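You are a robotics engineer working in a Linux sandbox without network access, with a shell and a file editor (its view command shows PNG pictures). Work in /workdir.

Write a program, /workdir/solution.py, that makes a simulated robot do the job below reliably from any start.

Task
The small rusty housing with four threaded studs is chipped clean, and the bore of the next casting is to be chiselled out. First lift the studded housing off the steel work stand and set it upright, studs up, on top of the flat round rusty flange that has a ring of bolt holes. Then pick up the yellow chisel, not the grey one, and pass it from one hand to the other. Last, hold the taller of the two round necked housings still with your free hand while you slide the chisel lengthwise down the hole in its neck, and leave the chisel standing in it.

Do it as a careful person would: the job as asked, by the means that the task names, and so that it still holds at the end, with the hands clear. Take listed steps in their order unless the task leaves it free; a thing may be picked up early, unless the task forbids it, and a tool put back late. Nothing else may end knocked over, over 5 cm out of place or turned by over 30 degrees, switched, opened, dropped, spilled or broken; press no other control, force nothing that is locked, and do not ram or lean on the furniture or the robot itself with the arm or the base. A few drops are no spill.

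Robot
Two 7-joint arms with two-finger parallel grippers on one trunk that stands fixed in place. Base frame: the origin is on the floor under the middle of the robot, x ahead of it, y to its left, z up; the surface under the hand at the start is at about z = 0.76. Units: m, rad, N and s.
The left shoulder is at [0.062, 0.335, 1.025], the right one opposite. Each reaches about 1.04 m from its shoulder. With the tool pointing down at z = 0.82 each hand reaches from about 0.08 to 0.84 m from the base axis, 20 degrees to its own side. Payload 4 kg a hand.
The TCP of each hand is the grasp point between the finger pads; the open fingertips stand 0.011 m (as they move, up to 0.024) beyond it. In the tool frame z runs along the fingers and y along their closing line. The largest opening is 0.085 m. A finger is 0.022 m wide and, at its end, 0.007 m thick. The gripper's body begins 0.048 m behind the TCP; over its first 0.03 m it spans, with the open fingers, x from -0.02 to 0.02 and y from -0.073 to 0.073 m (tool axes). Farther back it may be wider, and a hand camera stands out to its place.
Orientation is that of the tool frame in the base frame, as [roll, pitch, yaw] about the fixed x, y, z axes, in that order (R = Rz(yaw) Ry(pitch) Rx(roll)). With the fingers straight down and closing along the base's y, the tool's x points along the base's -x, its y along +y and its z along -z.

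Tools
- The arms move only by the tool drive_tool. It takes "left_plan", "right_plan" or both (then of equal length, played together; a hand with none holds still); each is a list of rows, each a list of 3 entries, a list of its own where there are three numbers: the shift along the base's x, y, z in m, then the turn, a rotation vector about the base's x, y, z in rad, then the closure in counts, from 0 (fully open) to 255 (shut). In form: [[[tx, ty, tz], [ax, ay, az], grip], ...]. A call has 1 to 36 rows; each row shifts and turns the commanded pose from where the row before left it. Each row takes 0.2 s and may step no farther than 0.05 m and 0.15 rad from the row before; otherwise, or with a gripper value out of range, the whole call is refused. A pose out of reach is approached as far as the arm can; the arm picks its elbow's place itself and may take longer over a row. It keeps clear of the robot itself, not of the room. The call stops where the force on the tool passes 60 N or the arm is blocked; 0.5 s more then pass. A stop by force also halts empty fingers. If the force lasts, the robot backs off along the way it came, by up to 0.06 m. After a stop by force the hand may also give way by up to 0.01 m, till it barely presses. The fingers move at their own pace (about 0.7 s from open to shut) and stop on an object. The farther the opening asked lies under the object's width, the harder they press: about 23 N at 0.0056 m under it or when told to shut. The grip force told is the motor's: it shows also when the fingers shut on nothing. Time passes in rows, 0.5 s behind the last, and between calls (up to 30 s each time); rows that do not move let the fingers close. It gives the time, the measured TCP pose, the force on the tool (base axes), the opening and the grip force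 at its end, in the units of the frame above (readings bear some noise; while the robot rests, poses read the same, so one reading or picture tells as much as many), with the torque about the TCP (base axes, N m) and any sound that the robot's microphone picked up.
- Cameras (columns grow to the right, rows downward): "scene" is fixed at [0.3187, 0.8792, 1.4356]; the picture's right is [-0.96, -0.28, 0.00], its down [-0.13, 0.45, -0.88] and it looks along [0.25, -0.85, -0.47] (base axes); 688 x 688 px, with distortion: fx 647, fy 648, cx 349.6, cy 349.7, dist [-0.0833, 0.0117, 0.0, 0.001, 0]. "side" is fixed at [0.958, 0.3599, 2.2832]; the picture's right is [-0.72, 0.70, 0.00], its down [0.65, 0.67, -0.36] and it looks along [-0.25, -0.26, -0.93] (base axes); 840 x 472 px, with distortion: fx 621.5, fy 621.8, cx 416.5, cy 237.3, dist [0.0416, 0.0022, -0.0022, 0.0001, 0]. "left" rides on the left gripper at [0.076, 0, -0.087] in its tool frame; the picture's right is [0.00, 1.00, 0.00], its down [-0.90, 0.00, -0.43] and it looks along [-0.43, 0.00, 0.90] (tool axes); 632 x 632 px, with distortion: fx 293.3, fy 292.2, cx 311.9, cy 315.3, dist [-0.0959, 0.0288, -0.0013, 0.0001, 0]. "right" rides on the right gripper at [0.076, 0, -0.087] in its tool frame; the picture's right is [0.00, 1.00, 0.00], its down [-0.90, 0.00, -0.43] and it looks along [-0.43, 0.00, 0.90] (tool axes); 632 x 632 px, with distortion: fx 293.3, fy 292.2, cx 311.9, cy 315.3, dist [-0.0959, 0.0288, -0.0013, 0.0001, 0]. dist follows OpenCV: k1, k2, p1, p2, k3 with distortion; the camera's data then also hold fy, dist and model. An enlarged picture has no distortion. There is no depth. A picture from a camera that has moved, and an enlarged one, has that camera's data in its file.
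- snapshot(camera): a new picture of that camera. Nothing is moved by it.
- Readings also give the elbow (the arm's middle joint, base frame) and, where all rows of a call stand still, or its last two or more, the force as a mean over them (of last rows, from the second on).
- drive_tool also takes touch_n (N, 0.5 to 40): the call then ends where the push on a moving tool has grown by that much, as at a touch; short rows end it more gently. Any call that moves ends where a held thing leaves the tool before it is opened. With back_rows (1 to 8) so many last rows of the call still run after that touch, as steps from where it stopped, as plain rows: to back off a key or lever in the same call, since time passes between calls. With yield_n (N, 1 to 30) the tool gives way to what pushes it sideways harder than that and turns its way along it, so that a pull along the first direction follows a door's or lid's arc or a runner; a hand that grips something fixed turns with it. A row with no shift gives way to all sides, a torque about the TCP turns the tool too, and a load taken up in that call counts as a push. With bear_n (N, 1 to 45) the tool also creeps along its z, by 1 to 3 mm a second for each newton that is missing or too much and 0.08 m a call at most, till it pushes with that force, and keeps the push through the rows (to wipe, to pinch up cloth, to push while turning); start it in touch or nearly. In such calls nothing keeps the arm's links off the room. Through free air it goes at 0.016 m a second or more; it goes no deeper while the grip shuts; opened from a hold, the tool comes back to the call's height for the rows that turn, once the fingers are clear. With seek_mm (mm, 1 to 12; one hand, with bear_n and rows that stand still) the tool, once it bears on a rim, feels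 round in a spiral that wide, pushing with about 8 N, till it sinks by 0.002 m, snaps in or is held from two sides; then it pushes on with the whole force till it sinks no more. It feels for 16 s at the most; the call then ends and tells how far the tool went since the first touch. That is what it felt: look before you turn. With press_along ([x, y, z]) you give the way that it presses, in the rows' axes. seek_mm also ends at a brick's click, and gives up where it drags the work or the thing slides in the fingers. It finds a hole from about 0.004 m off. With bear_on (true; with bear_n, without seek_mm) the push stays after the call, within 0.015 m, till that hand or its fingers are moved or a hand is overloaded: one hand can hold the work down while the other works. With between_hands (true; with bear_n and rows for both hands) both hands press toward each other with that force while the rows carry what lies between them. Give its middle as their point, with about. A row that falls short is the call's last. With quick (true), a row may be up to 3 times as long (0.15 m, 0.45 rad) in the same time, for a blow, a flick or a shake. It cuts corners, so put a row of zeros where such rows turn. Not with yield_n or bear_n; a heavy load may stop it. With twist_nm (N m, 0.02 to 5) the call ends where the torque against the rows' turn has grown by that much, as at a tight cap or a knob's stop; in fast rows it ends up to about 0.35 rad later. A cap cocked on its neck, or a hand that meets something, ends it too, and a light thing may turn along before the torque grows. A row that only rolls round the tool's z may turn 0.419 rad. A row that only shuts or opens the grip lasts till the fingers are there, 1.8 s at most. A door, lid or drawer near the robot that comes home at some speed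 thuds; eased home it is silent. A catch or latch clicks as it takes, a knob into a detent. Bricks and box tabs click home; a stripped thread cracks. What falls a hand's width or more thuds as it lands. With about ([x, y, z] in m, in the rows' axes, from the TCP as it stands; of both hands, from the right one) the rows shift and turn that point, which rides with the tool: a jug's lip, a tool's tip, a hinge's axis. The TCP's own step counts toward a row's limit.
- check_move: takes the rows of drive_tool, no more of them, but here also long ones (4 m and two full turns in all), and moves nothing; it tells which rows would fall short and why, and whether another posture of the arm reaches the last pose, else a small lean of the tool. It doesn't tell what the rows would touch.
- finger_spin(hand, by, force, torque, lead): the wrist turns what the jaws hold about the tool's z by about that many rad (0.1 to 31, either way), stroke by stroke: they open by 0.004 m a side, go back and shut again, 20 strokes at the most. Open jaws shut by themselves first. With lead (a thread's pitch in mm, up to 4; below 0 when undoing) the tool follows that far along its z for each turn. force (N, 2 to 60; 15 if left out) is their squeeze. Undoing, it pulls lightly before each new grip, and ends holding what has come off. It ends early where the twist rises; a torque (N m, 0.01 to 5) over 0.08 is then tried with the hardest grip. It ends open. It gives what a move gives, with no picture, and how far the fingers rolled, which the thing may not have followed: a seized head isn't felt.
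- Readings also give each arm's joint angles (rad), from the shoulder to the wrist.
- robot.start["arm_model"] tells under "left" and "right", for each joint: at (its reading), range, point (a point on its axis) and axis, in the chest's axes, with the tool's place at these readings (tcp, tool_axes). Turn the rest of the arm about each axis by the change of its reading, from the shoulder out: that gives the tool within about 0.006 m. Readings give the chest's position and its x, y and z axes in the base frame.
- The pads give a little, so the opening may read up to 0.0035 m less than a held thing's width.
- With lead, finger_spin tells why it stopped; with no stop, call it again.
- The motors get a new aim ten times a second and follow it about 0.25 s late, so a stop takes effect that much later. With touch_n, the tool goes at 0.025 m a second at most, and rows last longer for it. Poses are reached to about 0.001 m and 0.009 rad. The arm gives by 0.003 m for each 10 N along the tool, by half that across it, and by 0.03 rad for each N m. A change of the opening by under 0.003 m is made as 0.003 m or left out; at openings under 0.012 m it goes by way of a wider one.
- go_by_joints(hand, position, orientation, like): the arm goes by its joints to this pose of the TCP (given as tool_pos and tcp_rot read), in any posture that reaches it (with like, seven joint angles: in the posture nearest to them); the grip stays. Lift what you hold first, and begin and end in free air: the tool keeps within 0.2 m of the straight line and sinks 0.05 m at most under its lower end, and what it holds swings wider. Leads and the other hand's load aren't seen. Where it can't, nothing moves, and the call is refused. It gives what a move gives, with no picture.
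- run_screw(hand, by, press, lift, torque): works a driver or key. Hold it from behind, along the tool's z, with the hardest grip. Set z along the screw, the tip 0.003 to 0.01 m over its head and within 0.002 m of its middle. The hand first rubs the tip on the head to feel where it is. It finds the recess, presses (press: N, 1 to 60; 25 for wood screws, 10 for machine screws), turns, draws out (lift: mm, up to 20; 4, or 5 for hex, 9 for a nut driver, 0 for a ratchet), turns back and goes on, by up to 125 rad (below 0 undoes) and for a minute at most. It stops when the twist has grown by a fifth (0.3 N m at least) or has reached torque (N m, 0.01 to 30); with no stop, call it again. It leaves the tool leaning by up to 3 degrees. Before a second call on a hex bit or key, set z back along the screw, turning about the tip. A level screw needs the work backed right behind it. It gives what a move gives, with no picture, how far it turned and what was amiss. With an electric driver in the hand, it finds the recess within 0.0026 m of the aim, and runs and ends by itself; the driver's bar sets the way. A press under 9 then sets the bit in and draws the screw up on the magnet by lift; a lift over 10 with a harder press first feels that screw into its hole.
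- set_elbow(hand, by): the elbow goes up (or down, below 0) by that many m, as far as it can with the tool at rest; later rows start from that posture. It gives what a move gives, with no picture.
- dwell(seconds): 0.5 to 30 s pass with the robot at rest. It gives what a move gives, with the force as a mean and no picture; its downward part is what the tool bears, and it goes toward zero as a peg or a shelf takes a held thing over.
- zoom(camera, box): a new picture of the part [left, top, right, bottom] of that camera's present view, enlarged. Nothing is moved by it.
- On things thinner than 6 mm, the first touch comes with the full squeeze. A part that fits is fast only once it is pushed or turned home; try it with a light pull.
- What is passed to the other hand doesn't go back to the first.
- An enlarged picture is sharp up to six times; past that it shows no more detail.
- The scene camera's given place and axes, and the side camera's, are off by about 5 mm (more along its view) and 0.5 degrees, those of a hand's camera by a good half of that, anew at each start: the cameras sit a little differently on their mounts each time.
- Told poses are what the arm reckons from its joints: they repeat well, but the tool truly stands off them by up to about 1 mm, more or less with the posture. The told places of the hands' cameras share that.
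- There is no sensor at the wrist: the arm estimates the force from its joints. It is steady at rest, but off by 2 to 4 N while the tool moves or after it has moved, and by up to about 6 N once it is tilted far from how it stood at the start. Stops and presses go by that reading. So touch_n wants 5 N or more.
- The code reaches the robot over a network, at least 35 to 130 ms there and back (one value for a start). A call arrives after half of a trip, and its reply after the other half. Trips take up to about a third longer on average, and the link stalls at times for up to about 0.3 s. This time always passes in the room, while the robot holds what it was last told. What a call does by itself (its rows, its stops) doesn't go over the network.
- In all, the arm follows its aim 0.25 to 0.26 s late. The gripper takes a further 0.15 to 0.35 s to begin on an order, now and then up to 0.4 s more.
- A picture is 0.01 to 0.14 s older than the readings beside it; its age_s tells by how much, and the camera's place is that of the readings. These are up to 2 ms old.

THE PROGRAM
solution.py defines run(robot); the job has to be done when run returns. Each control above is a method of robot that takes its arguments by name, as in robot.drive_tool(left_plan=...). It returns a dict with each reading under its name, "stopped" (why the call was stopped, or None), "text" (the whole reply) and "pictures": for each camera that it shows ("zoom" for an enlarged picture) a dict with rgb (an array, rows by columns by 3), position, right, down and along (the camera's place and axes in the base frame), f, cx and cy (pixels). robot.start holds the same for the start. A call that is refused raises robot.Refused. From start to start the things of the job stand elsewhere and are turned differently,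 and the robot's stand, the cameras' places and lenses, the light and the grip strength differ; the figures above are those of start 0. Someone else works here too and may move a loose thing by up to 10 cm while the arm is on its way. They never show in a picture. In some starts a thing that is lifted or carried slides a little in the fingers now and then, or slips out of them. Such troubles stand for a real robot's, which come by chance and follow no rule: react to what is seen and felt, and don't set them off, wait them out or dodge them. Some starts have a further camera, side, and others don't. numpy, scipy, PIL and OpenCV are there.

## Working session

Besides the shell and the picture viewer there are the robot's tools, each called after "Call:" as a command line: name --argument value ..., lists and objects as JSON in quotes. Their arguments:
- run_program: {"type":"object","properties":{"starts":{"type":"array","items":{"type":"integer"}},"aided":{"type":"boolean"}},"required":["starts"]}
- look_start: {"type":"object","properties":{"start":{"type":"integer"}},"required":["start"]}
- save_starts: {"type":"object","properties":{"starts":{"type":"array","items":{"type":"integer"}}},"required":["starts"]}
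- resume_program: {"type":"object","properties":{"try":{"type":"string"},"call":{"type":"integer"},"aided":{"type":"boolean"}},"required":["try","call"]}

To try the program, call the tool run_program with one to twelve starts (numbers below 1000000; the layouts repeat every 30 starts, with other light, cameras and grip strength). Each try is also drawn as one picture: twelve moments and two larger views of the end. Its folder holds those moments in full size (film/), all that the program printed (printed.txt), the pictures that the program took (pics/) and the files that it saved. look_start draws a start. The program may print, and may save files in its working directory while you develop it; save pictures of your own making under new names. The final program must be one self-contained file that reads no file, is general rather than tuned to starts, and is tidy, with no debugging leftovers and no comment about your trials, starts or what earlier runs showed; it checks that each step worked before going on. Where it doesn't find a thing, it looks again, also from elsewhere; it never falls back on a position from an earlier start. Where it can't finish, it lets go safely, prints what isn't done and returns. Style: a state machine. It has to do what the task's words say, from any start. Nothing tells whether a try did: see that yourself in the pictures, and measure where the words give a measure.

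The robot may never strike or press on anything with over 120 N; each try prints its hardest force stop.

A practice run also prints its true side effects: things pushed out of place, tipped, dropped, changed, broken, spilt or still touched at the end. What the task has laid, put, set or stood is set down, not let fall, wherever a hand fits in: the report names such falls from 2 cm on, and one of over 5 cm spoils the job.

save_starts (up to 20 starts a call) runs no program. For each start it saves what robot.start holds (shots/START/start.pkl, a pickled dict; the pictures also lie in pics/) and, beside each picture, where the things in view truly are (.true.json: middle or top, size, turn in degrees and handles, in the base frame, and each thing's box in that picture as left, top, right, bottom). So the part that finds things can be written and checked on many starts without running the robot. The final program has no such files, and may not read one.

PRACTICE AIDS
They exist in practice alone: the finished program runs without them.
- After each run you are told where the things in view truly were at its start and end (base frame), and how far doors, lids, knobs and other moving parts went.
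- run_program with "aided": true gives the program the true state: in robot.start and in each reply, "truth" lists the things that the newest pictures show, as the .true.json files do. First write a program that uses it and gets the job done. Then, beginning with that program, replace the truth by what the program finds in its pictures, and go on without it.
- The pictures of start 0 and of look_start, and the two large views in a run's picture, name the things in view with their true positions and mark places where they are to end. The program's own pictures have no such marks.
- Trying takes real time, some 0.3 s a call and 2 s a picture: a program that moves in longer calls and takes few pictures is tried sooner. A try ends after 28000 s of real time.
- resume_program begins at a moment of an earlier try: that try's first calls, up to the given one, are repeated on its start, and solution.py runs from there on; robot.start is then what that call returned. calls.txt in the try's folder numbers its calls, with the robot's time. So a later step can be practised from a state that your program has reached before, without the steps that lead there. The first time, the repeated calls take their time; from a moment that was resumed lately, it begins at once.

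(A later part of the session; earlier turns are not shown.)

View /workdir/view/scenes0.png

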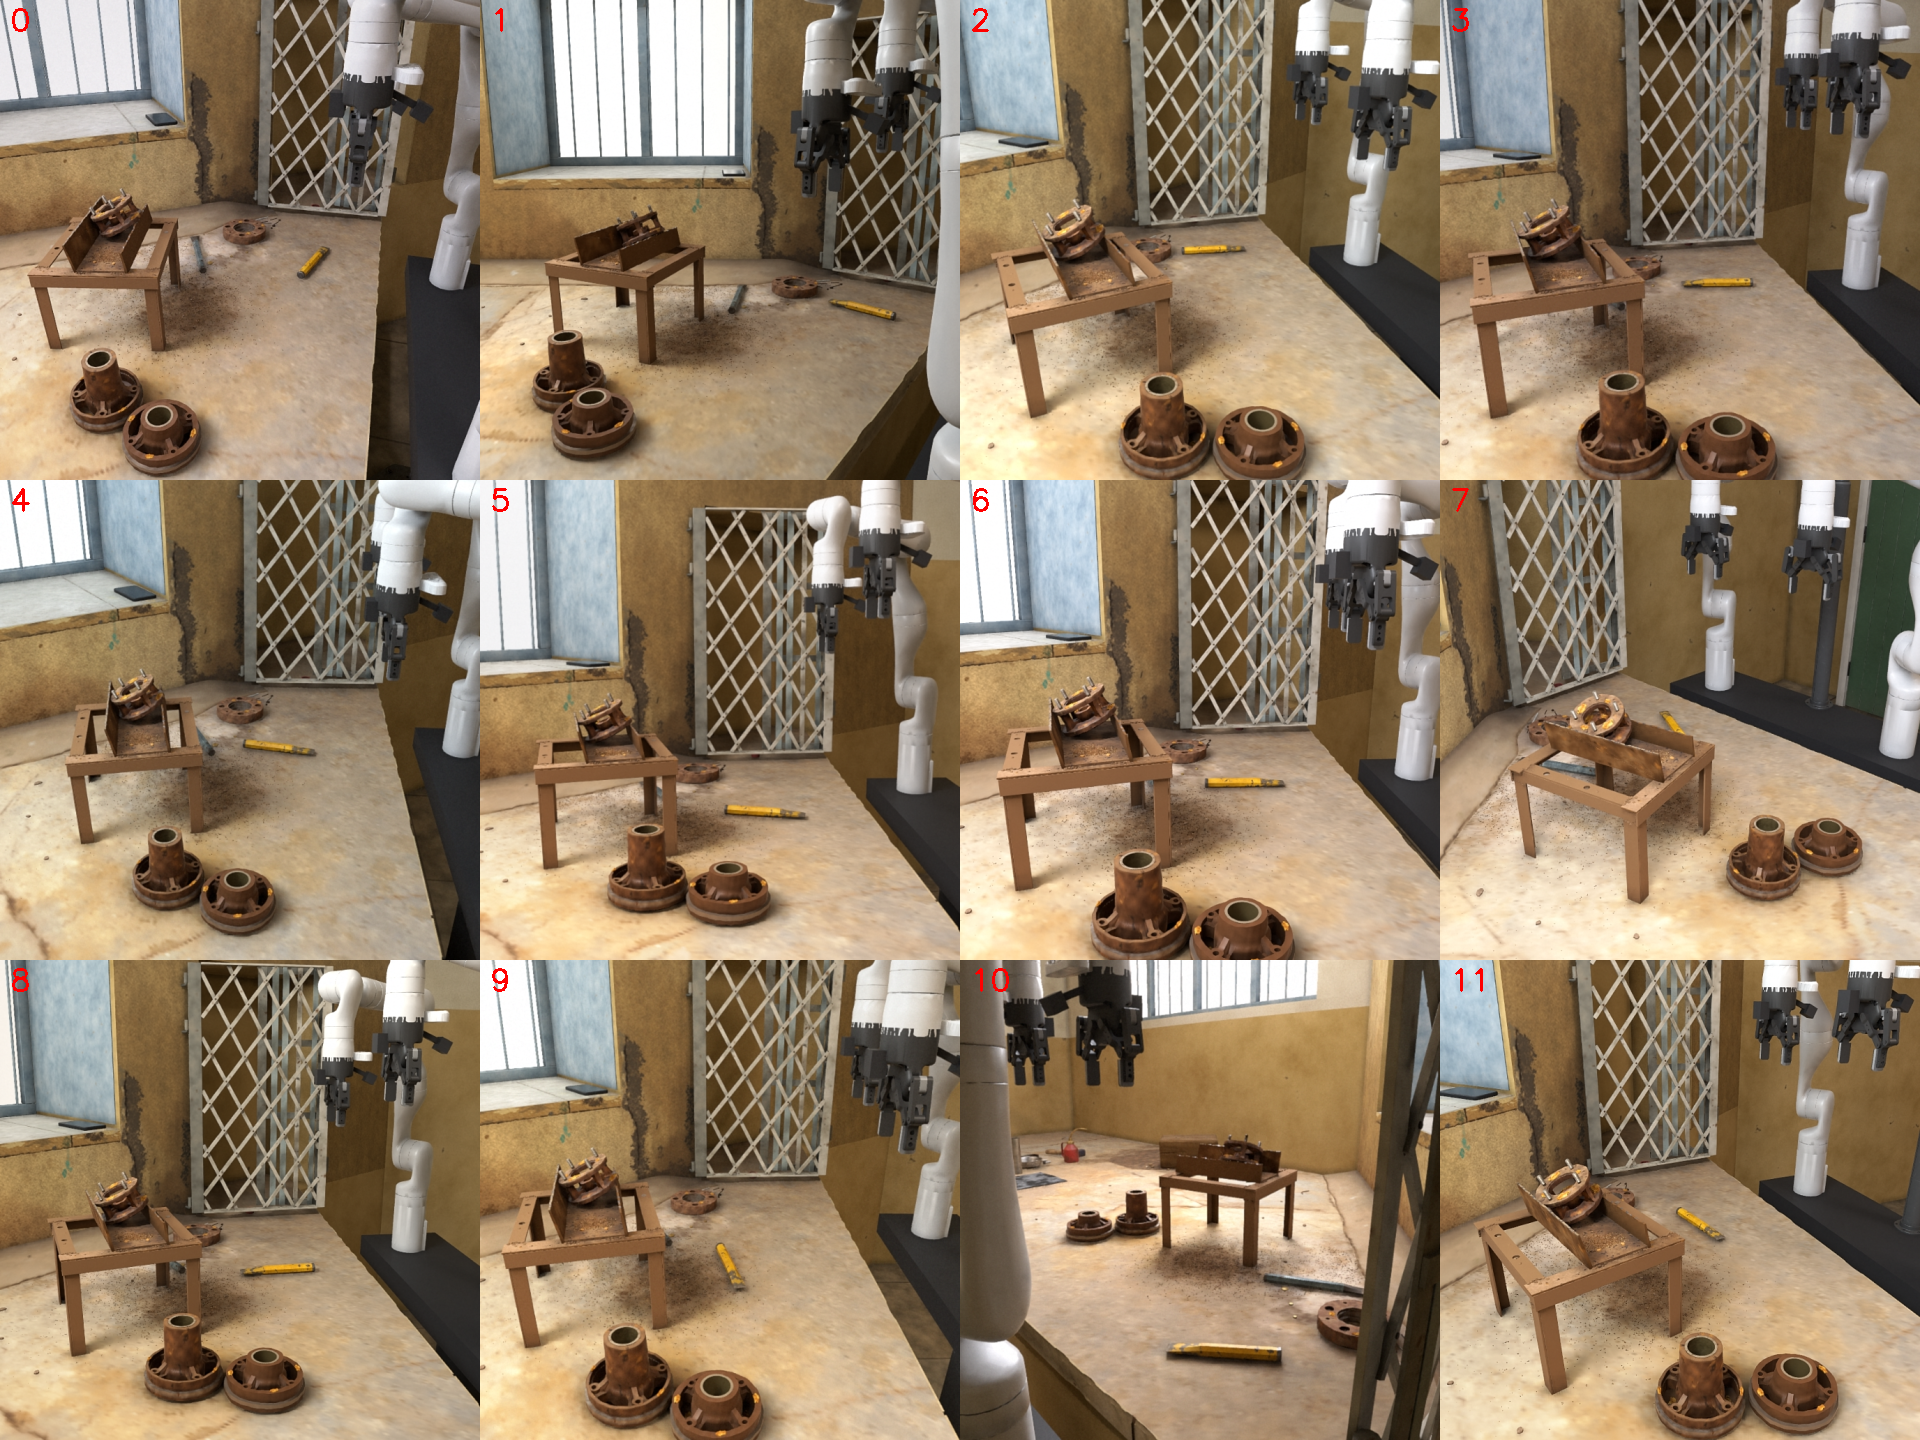

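View /workdir/view/scenes1.png

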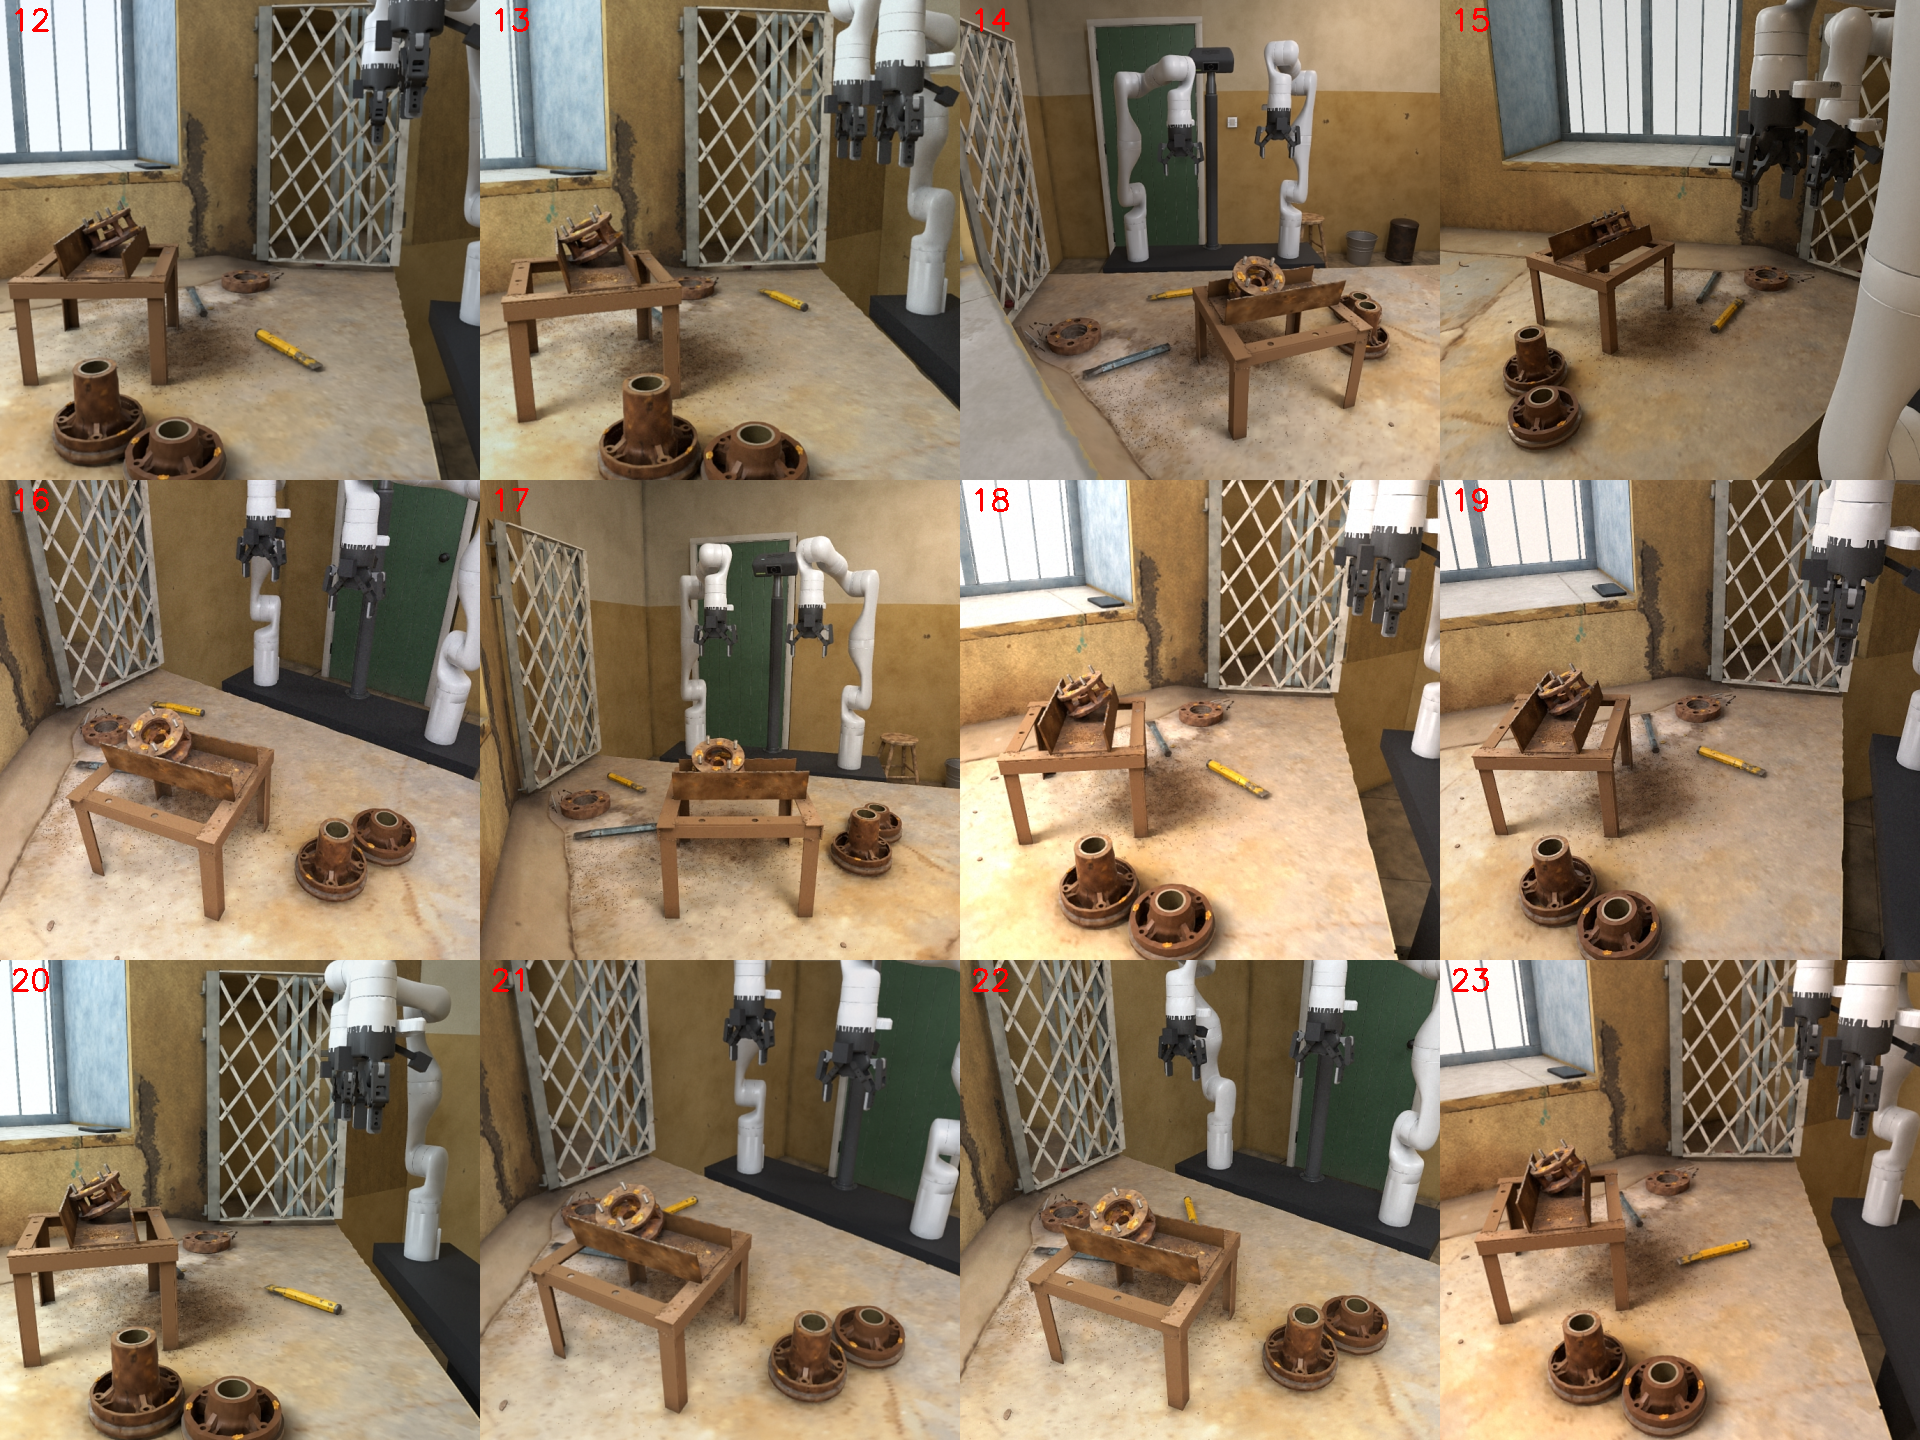

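```bash
mkdir -p /workdir/dev && cd /workdir/dev && cat > lib.py <<'EOF'
import numpy as np, cv2, pickle, json
from scipy.spatial.transform import Rotation as Rot

def unit(v):
    v=np.asarray(v,float); return v/np.linalg.norm(v)
def frame(z,y=None,x=None):
    z=unit(z)
    if y is not None:
        y=np.asarray(y,float); y=unit(y-z*(y@z)); x=np.cross(y,z)
    else:
        x=np.asarray(x,float); x=unit(x-z*(x@z)); y=np.cross(z,x)
    return np.column_stack([x,y,z])
def project(pic,P):
    P=np.atleast_2d(P)-pic['position']
    z=P@pic['along']; x=P@pic['right']/z; y=P@pic['down']/z
    if pic.get('dist') is not None:
        k1,k2,p1,p2,k3=pic['dist']; r2=x*x+y*y; s=1+k1*r2+k2*r2*r2+k3*r2**3
        x,y=x*s+2*p1*x*y+p2*(r2+2*x*x), y*s+p1*(r2+2*y*y)+2*p2*x*y
    return np.column_stack([pic['cx']+pic['f']*x,pic['cy']+pic.get('fy',pic['f'])*y])
def rays(pic,uv):
    uv=np.atleast_2d(np.asarray(uv,float))
    K=np.array([[pic['f'],0,pic['cx']],[0,pic.get('fy',pic['f']),pic['cy']],[0,0,1.]])
    d=np.asarray(pic['dist'],float) if pic.get('dist') is not None else np.zeros(5)
    n=cv2.undistortPointsIter(uv.reshape(-1,1,2),K,d,None,None,(3,30,1e-9)).reshape(-1,2)
    r=n[:,:1]*pic['right']+n[:,1:]*pic['down']+pic['along']
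    return r/np.linalg.norm(r,axis=1,keepdims=True)
CAM_P=np.array([0.076,0,-0.087]); CAM_R=np.column_stack([[0,1,0],unit([-0.903,0,-0.43]),unit([-0.43,0,0.903])])
class Bot:
    def __init__(s,robot):
        s.r=robot; s.last=robot.start; s.grip={'left':0,'right':0}
        s.cmd={h:s.pose(h) for h in s.grip}
    def pose(s,h):
        return np.array(s.last[h+'_tool_pos']),Rot.from_euler('xyz',s.last[h+'_tcp_rot']).as_matrix()
    def rows(s,h,p,R,step=0.045,turn=0.14,grip=None,frm=None):
        p0,R0=frm or s.pose(h)
        d=np.asarray(p)-p0; a=Rot.from_matrix(R@R0.T).as_rotvec()
        n=max(1,int(np.ceil(max(np.linalg.norm(d)/step,np.linalg.norm(a)/turn))))
        g=s.grip[h] if grip is None else grip
        return [[(d/n).tolist(),(a/n).tolist(),int(g)] for _ in range(n)]
    def move(s,h,p,R=None,step=0.045,turn=0.14,grip=None,**kw):
        if R is None: R=s.pose(h)[1]
        rows=s.rows(h,p,R,step,turn,grip)
        if grip is not None: s.grip[h]=grip
        for i in range(0,len(rows),36):
            s.last=s.r.drive_tool(**{h+'_plan':rows[i:i+36]},**kw)
            if s.last['stopped']: print('STOPPED',s.last['stopped']); break
        q,Q=s.pose(h)
        print(h,'at',q.round(4),'err',(q-p).round(4),round(float(np.linalg.norm(Rot.from_matrix(Q@R.T).as_rotvec())),3),'F',s.last[h+'_force'],'w',s.last[h+'_gripper_width'],'q',s.last[h+'_joint angles'])
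        return s.last
    def setgrip(s,h,g):
        s.grip[h]=g
        s.last=s.r.drive_tool(**{h+'_plan':[[[0,0,0],[0,0,0],int(g)]]})
        print(h,'grip',g,s.last[h+'_gripper_width'],s.last[h+'_grasp_force'],s.last[h+'_force'],s.last[h+'_wrist_torque'])
    def snap(s,c):
        r=s.r.snapshot(camera=c); return r['pictures'][c]
    def zoom_at(s,c,pic,P,rad):
        uv=project(pic,P)[0]; d=(np.asarray(P)-pic['position'])@pic['along']; h=pic['f']*rad/d
        H,W=pic['rgb'].shape[:2]
        box=[max(0,uv[0]-h),max(0,uv[1]-h),min(W,uv[0]+h),min(H,uv[1]+h)]
        return s.r.zoom(camera=c,box=[int(b) for b in box])['pictures']['zoom']
def look_pose(cam,target,right=(0,1,0)):
    a=unit(np.asarray(target)-cam); r=np.asarray(right,float); r=unit(r-a*(r@a)); d=np.cross(a,r)
    R=np.column_stack([r,d,a])@CAM_R.T
    return np.asarray(cam)-R@CAM_P,R
EOF
cat > kin.py <<'EOF'
import numpy as np, pickle
from scipy.spatial.transform import Rotation as Rot
from scipy.optimize import least_squares
S=pickle.load(open('/workdir/shots/0/start.pkl','rb'))
def fk(h,q,full=False):
    m=S['arm_model'][h]; R=np.eye(3); t=np.array(S['chest position'],float); pts=[]
    for i in range(7):
        p=np.array(m['point'][i]); a=np.array(m['axis'][i]); a/=np.linalg.norm(a)
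        pts.append(R@p+t)
        Ri=Rot.from_rotvec(a*(q[i]-m['at'][i])).as_matrix()
        t=t+R@(p-Ri@p); R=R@Ri
    out=R@np.array(m['tcp'])+t,R@np.array(m['tool_axes']).T
    return out+(np.array(pts),) if full else out
def ik(h,p,R,q0=None,w=1e-3):
    m=S['arm_model'][h]; q0=np.array(m['at'] if q0 is None else q0); lo,hi=np.array(m['range']).T
    def f(q):
        a,B=fk(h,q); return np.r_[a-p,0.3*Rot.from_matrix(B@R.T).as_rotvec(),w*(q-q0)]
    r=least_squares(f,np.clip(q0,lo+1e-4,hi-1e-4),bounds=(lo,hi))
    return r.x,np.linalg.norm(r.fun[:6])
EOF
python3 - <<'EOF'
import sys; sys.path.insert(0,'/workdir/dev')
from kin import *; from lib import *
for h in ('right','left'):
  for x in (0.82,0.87,0.92):
    for tilt in (-25,-10,0,10,20,30,45):
        t=np.radians(tilt); R=frame([np.sin(t),0,-np.cos(t)],y=[0,1,0])
        q,e=ik(h,np.array([x,0.1 if h=='right' else 0.0,1.05]),R)
        print(h,x,tilt,round(e,4),q.round(2))
EOF
```

```text
right 0.82 -25 0.2215 [ 0.47  1.2   2.28  0.03 -2.52  1.83  2.56]
right 0.82 -10 0.1735 [ 0.52  1.18  2.26  0.03 -2.33  1.72  2.6 ]
right 0.82 0 0.1409 [ 0.56  1.18  2.23  0.03 -2.21  1.65  2.62]
right 0.82 10 0.1082 [ 0.59  1.18  2.19  0.03 -2.08  1.58  2.62]
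right 0.82 20 0.0758 [ 0.62  1.18  2.11  0.03 -1.9   1.5   2.6 ]
right 0.82 30 0.0439 [ 0.65  1.19  1.95  0.03 -1.64  1.42  2.58]
right 0.82 45 0.0001 [0.69 1.16 0.23 0.16 0.26 1.19 2.46]
right 0.87 -25 0.2514 [ 0.45  1.21  2.29  0.03 -2.52  1.74  2.59]
right 0.87 -10 0.2024 [ 0.5   1.2   2.28  0.03 -2.35  1.64  2.63]
right 0.87 0 0.1693 [ 0.53  1.2   2.26  0.03 -2.24  1.56  2.64]
right 0.87 10 0.1361 [ 0.56  1.2   2.23  0.03 -2.12  1.49  2.64]
right 0.87 20 0.1033 [ 0.59  1.2   2.18  0.03 -1.99  1.41  2.63]
right 0.87 30 0.0712 [ 0.62  1.22  2.11  0.03 -1.81  1.33  2.6 ]
right 0.87 45 0.0254 [ 0.66  1.24  1.74  0.03 -1.28  1.2   2.52]
right 0.92 -25 0.2816 [ 0.43  1.22  2.31  0.03 -2.52  1.66  2.61]
right 0.92 -10 0.2318 [ 0.48  1.21  2.29  0.03 -2.36  1.55  2.66]
right 0.92 0 0.1983 [ 0.5   1.22  2.28  0.03 -2.26  1.48  2.67]
right 0.92 10 0.1649 [ 0.53  1.22  2.26  0.03 -2.16  1.4   2.67]
right 0.92 20 0.1319 [ 0.56  1.23  2.23  0.03 -2.04  1.32  2.65]
right 0.92 30 0.0998 [ 0.58  1.24  2.19  0.03 -1.91  1.23  2.62]
right 0.92 45 0.0541 [ 0.62  1.27  2.05  0.03 -1.61  1.1   2.55]
left 0.82 -25 0.1967 [ 0.38  1.18  2.26  0.03 -2.45  1.93  2.67]
left 0.82 -10 0.1465 [ 0.42  1.16  2.22  0.03 -2.28  1.81  2.71]
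left 0.82 0 0.1123 [ 0.45  1.16  2.18  0.03 -2.16  1.74  2.72]
left 0.82 10 0.0779 [ 0.48  1.15  2.1   0.03 -2.01  1.66  2.72]
left 0.82 20 0.0436 [ 0.51  1.15  1.92  0.03 -1.74  1.58  2.71]
left 0.82 30 0.0098 [ 0.52  1.15  1.    0.03 -0.75  1.48  2.7 ]
left 0.82 45 0.0 [0.6  0.87 0.16 0.8  0.35 0.82 2.45]
left 0.87 -25 0.228 [ 0.36  1.19  2.28  0.03 -2.46  1.84  2.7 ]
left 0.87 -10 0.1767 [ 0.4   1.18  2.25  0.03 -2.31  1.72  2.73]
left 0.87 0 0.1419 [ 0.43  1.18  2.22  0.03 -2.2   1.65  2.75]
left 0.87 10 0.1071 [ 0.45  1.18  2.17  0.03 -2.08  1.57  2.74]
left 0.87 20 0.0725 [ 0.48  1.18  2.09  0.03 -1.92  1.49  2.73]
left 0.87 30 0.0384 [ 0.5   1.18  1.88  0.03 -1.63  1.4   2.71]
left 0.87 45 0.0 [0.54 1.05 0.15 0.42 0.27 0.99 2.57]
left 0.92 -25 0.2592 [ 0.35  1.21  2.29  0.03 -2.46  1.75  2.72]
left 0.92 -10 0.2071 [ 0.38  1.2   2.27  0.03 -2.32  1.63  2.76]
left 0.92 0 0.172 [ 0.41  1.2   2.25  0.03 -2.23  1.56  2.76]
left 0.92 10 0.137 [ 0.43  1.2   2.22  0.03 -2.13  1.48  2.76]
left 0.92 20 0.1022 [ 0.45  1.21  2.17  0.03 -2.02  1.39  2.75]
left 0.92 30 0.0681 [ 0.47  1.21  2.08  0.03 -1.85  1.31  2.73]
left 0.92 45 0.0189 [ 0.5   1.23  1.55  0.03 -1.18  1.16  2.67]
```

```bash
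cd /workdir/dev && cat > ex1.py <<'EOF'

def run(robot):
    b=Bot(robot); T={t['name']:t for t in robot.start['truth']}
    H=np.array(T['studded suction housing']['centre']); F=np.array(T['adapter flange']['centre']); C=np.array(T['yellow cold chisel']['centre']); B=np.array(T['tall bearing housing']['centre'])
    P=robot.start['pictures']
    for c in ('scene','side'):
        for X,r in ((H,0.09),(F,0.1),(C,0.12),(B,0.1)):
            b.zoom_at(c,P[c],X,r)
    for off in ([-0.25,0,0.12],[-0.22,0,0.0],[-0.2,-0.14,0.05],[-0.14,-0.2,0.1],[-0.12,0,0.2]):
        off=np.array(off); a=-unit(off); right=np.cross([0,0,1],a)
        p,R=look_pose(H+off,H,right)
        print(p,R[:,2])
        b.move('right',p,R)
        pic=b.last['pictures'].get('right') or b.snap('right')
        b.zoom_at('right',pic,H,0.09)
    print(b.last['text']); print(b.last.keys(), b.last['pictures'].keys())
EOF
cat lib.py ex1.py > ../solution.py; python3 - <<'EOF'
import sys; sys.path.insert(0,'/workdir/dev')
from kin import *; from lib import *
H=np.array([0.872,0.003,1.022])
for off in ([-0.25,0,0.12],[-0.22,0,0.0],[-0.2,-0.14,0.05],[-0.14,-0.2,0.1],[-0.12,0,0.2]):
  for sg in (1,-1):
    off=np.array(off); a=-unit(off); right=sg*np.cross([0,0,1],a)
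    p,R=look_pose(H+off,H,right)
    q,e=ik('right',p,R); print(sg,p.round(3),R[:,2].round(2),R[:,0].round(2),round(e,4),q.round(2))
EOF
```

```text
1 [0.736 0.003 1.122] [ 0.63  0.   -0.78] [-0.78  0.   -0.63] 0.0 [0.65 0.7  0.12 0.82 0.32 1.06 2.49]
-1 [0.709 0.003 1.066] [ 1.  0. -0.] [0. 0. 1.] 0.0 [1.35 0.99 0.98 1.78 2.24 0.61 3.05]
1 [0.763 0.003 1.053] [ 0.9   0.   -0.43] [-0.43  0.   -0.9 ] 0.0 [0.71 0.69 0.08 1.42 1.52 0.55 1.26]
-1 [0.763 0.003 0.991] [0.9  0.   0.43] [-0.43  0.    0.9 ] 0.0 [1.05 1.4  0.69 1.43 2.1  1.27 3.05]
1 [ 0.766 -0.071  1.08 ] [ 0.65  0.46 -0.6 ] [-0.49 -0.35 -0.8 ] 0.0 [-0.23  0.72 -0.86  1.36  0.62  0.39  3.05]
-1 [ 0.756 -0.078  1.019] [0.8  0.56 0.24] [-0.2  -0.14  0.97] 0.0 [ 0.13  1.03 -0.06  1.8  -2.69  1.51  3.05]
1 [ 0.798 -0.103  1.109] [ 0.39  0.55 -0.74] [-0.42 -0.61 -0.67] 0.0644 [-0.28  1.3  -2.05  1.1   1.62  1.32  3.05]
-1 [ 0.784 -0.122  1.051] [0.57 0.82 0.06] [-0.03 -0.05  1.  ] 0.0 [-0.18  0.96 -0.16  1.47 -1.95  1.19  2.55]
1 [0.836 0.003 1.143] [ 0.1  0.  -1. ] [-1.   0.  -0.1] 0.1319 [ 0.46  1.06  2.22  0.03 -2.16  1.7   2.73]
-1 [0.782 0.003 1.111] [ 0.83  0.   -0.55] [0.55 0.   0.83] 0.0 [ 1.14  0.93  1.3   1.14  2.36 -0.64  3.02]
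```

```bash
cd /workdir/dev && cat > ex1.py <<'EOF'

def run(robot):
    b=Bot(robot); T={t['name']:t for t in robot.start['truth']}
    H=np.array(T['studded suction housing']['centre']); F=np.array(T['adapter flange']['centre']); C=np.array(T['yellow cold chisel']['centre']); B=np.array(T['tall bearing housing']['centre'])
    P=robot.start['pictures']
    for c in ('scene','side'):
        for X,r in ((H,0.09),(F,0.1),(C,0.12),(B,0.1),(b.pose('left')[0]+[0,0,0.1],0.16)):
            try: b.zoom_at(c,P[c],X,r)
            except Exception as e: print(e)
    p,R=b.pose('right')
    for i in range(2):
        R=Rot.from_rotvec([0,0,-np.pi/2]).as_matrix()@R
        b.move('right',p+[0.1,-0.1,0],R)
    for off in ([-0.25,0,0.16],[-0.22,0,0.03],[-0.2,-0.14,0.07],[-0.12,-0.19,0.1],[-0.12,-0.03,0.2],[-0.06,-0.03,0.24]):
        off=np.array(off); a=-unit(off); right=-np.cross([0,0,1],a)
        p,R=look_pose(H+off,H-[0,0,0.0],right)
        print(p,R[:,2])
        b.move('right',p,R)
        pic=b.last['pictures'].get('right') or b.snap('right')
        b.zoom_at('right',pic,H,0.09)
    print(b.last['text']); print(b.last.keys(), b.last['pictures'].keys())
EOF
cat lib.py ex1.py > ../solution.py; python3 - <<'EOF'
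import sys; sys.path.insert(0,'/workdir/dev')
from kin import *; from lib import *
H=np.array([0.872,0.003,1.022])
for off in ([-0.25,0,0.16],[-0.22,0,0.03],[-0.2,-0.14,0.07],[-0.12,-0.19,0.1],[-0.12,-0.03,0.2],[-0.06,-0.03,0.24]):
  for sg in (-1,):
    off=np.array(off); a=-unit(off); right=sg*np.cross([0,0,1],a)
    p,R=look_pose(H+off,H,right)
    q,e=ik('right',p,R,[0.5,0.6,0,1.5,0,0.3,-0.6]); print(sg,p.round(3),R[:,2].round(2),R[:,0].round(2),round(e,4),q.round(2))
EOF
```

```text
-1 [0.699 0.003 1.096] [ 0.99  0.   -0.12] [0.12 0.   0.99] 0.0 [ 1.51  1.05  1.34  1.76 -0.45 -0.2  -0.6 ]
-1 [0.758 0.003 1.006] [0.95 0.   0.3 ] [-0.3   0.    0.95] 0.0 [ 0.97  1.2   0.47  1.55 -0.88 -1.28  0.03]
-1 [ 0.753 -0.081  1.031] [0.81 0.57 0.16] [-0.13 -0.09  0.99] 0.0 [ 0.2   0.93  0.05  1.85  0.43 -1.43 -0.19]
-1 [ 0.799 -0.112  1.048] [0.53 0.85 0.03] [-0.01 -0.02  1.  ] 0.0 [-0.06  0.98  0.03  1.36  1.19 -1.26 -0.74]
-1 [ 0.783 -0.019  1.111] [ 0.82  0.2  -0.54] [0.53 0.13 0.84] 0.0 [ 0.61  0.59  0.23  1.3   0.27  0.29 -0.46]
-1 [ 0.812 -0.027  1.146] [ 0.59  0.29 -0.75] [0.67 0.34 0.66] 0.0 [ 0.32  0.8  -0.11  0.59  0.02  1.05  0.09]
```

Call:
run_program --starts '[2]' --aided true

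```text
start 2: the program ran to its end; ended at 26 s after 30 calls; force stops 0; side effects: none; picture: runs/003_start2/film.png
truly, at the start (base frame, m): studded suction housing middle [0.872, 0.003, 1.022], turned -87.0 degrees; adapter flange middle [0.693, -0.461, 0.775], turned -82.0 degrees; yellow cold chisel middle [0.493, -0.44, 0.771], turned 176.0 degrees; tall bearing housing middle [0.744, 0.313, 0.819], turned -65.0 degrees; tall housing bush top [0.744, 0.313, 0.76], turned -90.0 degrees
truly, at the end (base frame, m): studded suction housing middle [0.872, 0.003, 1.022], turned -87.0 degrees; adapter flange middle [0.693, -0.461, 0.775], turned -82.0 degrees; yellow cold chisel middle [0.493, -0.44, 0.771], turned 176.0 degrees; tall bearing housing middle [0.744, 0.313, 0.819], turned -65.0 degrees; tall housing bush top [0.744, 0.313, 0.76], turned -90.0 degrees; steel work stand middle [0.87, 0.042, 0.892], turned -75.0 degrees; scale flake middle [0.806, 0.132, 0.967], turned -70.0 degrees; scale flake middle [0.848, 0.138, 0.967], turned 20.0 degrees
truly, parts that move: lattice gate turns from 32 (shut) to -35 (open) degrees: 0 at the start, 0 to 0 on the way, 0 at the end; slatted gate leaf turns from 0 (shut) to 170 (open) degrees: 0 at the start, 0 to 0 on the way, 0 at the end
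0954] err [ 0.0001 -0.0008 -0.0004] 0.001 F [-0.5, 0.3, 3.5] w 0.0852 q [1.536, 1.23, 1.576, 1.765, 0.642, -0.229, -1.857]
[0.7579866  0.003      1.00604524] [0.95267114 0.         0.30400278]
right at [0.7578 0.0039 1.0062] err [-0.0002  0.0009  0.0002] 0.002 F [-0.9, -1.3, 4.5] w 0.0852 q [1.319, 2.082, 1.965, 1.557, 0.021, -0.045, -2.155]
[ 0.75254072 -0.0806215   1.03133982] [0.80808122 0.56565685 0.16442955]
right at [ 0.752  -0.0806  1.0313] err [-0.0005  0.     -0.    ] 0.005 F [-2.0, -0.8, 2.4] w 0.0852 q [0.859, 1.342, 1.197, 1.878, -0.033, -1.628, -1.161]
[ 0.79948634 -0.11181329  1.04826395] [0.53381616 0.84520892 0.02573309]
right at [ 0.7988 -0.1108  1.0478] err [-0.0007  0.001  -0.0005] 0.007 F [-1.0, 1.7, 2.0] w 0.0852 q [0.489, 1.351, 1.318, 1.384, 0.302, -1.85, -1.363]
[ 0.78300284 -0.01924929  1.11098761] [ 0.81545765  0.20386441 -0.54172698]
right at [ 0.7834 -0.0201  1.1121] err [ 0.0004 -0.0009  0.0011] 0.005 F [-0.4, -2.8, 0.1] w 0.0852 q [1.119, 1.108, 1.733, 1.328, 1.436, -0.97, -2.484]
[ 0.81189217 -0.02705391  1.1464795 ] [ 0.5877328   0.2938664  -0.75379884]
right at [ 0.8112 -0.0266  1.1462] err [-0.0007  0.0005 -0.0003] 0.003 F [-2.2, -0.3, 0.0] w 0.0852 q [0.686, 1.005, 1.595, 0.623, 1.59, -1.386, -2.704]
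time_s: 26.2
left_tool_pos: [0.3446, 0.1515, 1.161]
left_tcp_rot: [3.142, 0.0, 3.142]
left_force: [-0.9, 0.0, -0.5]
left_wrist_torque: [0.02, -0.07, 0.03]
left_gripper_width: 0.0852
left_grasp_force: 0.0
left_joint angles: [0.298, 0.063, -0.281, 1.429, 0.017, 1.653, 2.564]
left_elbow: [0.0849, 0.3281, 1.4451]
right_tool_pos: [0.8112, -0.0266, 1.1462]
right_tcp_rot: [-3.142, -0.717, 0.461]
right_force: [-2.2, -0.3, 0.0]
right_wrist_torque: [0.07, -0.31, 0.18]
right_gripper_width: 0.0852
right_grasp_force: 0.1
right_joint angles: [0.686, 1.005, 1.595, 0.623, 1.59, -1.386, -2.704]
right_elbow: [0.3449, -0.112, 1.245]
right joints allow a turn about the tool's z of: [0.349, -5.76]
chest position: [0.0, 0.0001, 1.0247]
chest axes: [[1.0, 0.0, 0.0], [0.0, 1.0, 0.0], [0.0, 0.0, 1.0]]
dict_keys(['stopped', 'text', 'time_s', 'left_tool_pos', 'left_tcp_rot', 'left_force', 'left_wrist_torque', 'left_gripper_width', 'left_grasp_force', 'left_joint angles', 'left_elbow', 'right_tool_pos', 'right_tcp_rot', 'right_force', 'right_wrist_torque', 'right_gripper_width', 'right_grasp_force', 'right_joint angles', 'right_elbow', "right joints allow a turn about the tool's z of", 'chest position', 'chest axes', 'truth', 'pictures']) dict_keys([])
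```

```bash
cd /workdir && ls runs/003_start2 runs/003_start2/pics; cat runs/003_start2/calls.txt | cut -c1-150; cat > dev/sheet.py <<'EOF'
import sys, cv2, numpy as np, os
out,size,cols=sys.argv[1],int(sys.argv[2]),int(sys.argv[3]); ims=[]
for f in sys.argv[4:]:
    im=cv2.imread(f); s=size/max(im.shape[:2]); im=cv2.resize(im,None,fx=s,fy=s,interpolation=cv2.INTER_AREA if s<1 else cv2.INTER_CUBIC)
    c=np.zeros((size,size,3),np.uint8); c[:im.shape[0],:im.shape[1]]=im[:size,:size]
    cv2.putText(c,(f.split('/')[-3][:14]+' ' if f.count('/')>=2 else '')+os.path.basename(f)[:-4],(4,16),0,0.5,(255,255,0),1); ims.append(c)
while len(ims)%cols: ims.append(np.zeros_like(ims[0]))
cv2.imwrite(out,np.vstack([np.hstack(ims[i:i+cols]) for i in range(0,len(ims),cols)]))
EOF
python3 dev/sheet.py view/a.png 400 5 $(ls runs/003_start2/pics/*zoom*.png | head -10);  python3 dev/sheet.py view/b.png 600 3 $(ls runs/003_start2/pics/*zoom*.png | tail -6); cat $(ls runs/003_start2/pics/*zoom*.json | tail -1)
```

```text
runs/003_start2:
calls.txt
film
film.png
pics
printed.txt
solution.py

runs/003_start2/pics:
000_left.json
000_left.png
000_right.json
000_right.png
000_scene.json
000_scene.png
000_side.json
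000_side.png
001_zoom.json
001_zoom.png
002_zoom.json
002_zoom.png
003_zoom.json
003_zoom.png
004_zoom.json
004_zoom.png
005_zoom.json
005_zoom.png
006_zoom.json
006_zoom.png
007_zoom.json
007_zoom.png
008_zoom.json
008_zoom.png
009_zoom.json
009_zoom.png
010_zoom.json
010_zoom.png
015_right.json
015_right.png
016_zoom.json
016_zoom.png
019_right.json
019_right.png
020_zoom.json
020_zoom.png
023_right.json
023_right.png
024_zoom.json
024_zoom.png
026_right.json
026_right.png
027_zoom.json
027_zoom.png
029_right.json
029_right.png
030_zoom.json
030_zoom.png
033_right.json
033_right.png
034_zoom.json
034_zoom.png
1 0.1 s zoom
2 0.2 s zoom
3 0.3 s zoom
4 0.4 s zoom
5 0.5 s zoom
6 0.6 s zoom
7 0.7 s zoom
8 0.8 s zoom
9 0.9 s zoom
10 1.0 s zoom
11 4.0 s drive_tool
12 7.0 s drive_tool
13 11.3 s drive_tool
14 11.4 s snapshot
15 11.5 s zoom
16 13.6 s drive_tool
17 13.7 s snapshot
18 13.8 s zoom
19 20.7 s drive_tool
20 20.8 s snapshot
21 20.9 s zoom
22 22.1 s drive_tool
23 22.2 s snapshot
24 22.3 s zoom
25 24.5 s drive_tool
26 24.6 s snapshot
27 24.7 s zoom
28 26.2 s drive_tool
29 26.3 s snapshot
30 26.4 s zoom
{"position": [0.812, -0.0267, 1.2615], "right": [0.444, -0.8961, 0.001], "down": [-0.8628, -0.4278, -0.2693], "along": [0.2418, 0.1188, -0.963], "f": 850.1, "cx": 315.7, "cy": 316.1, "age_s": 0.044}
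```

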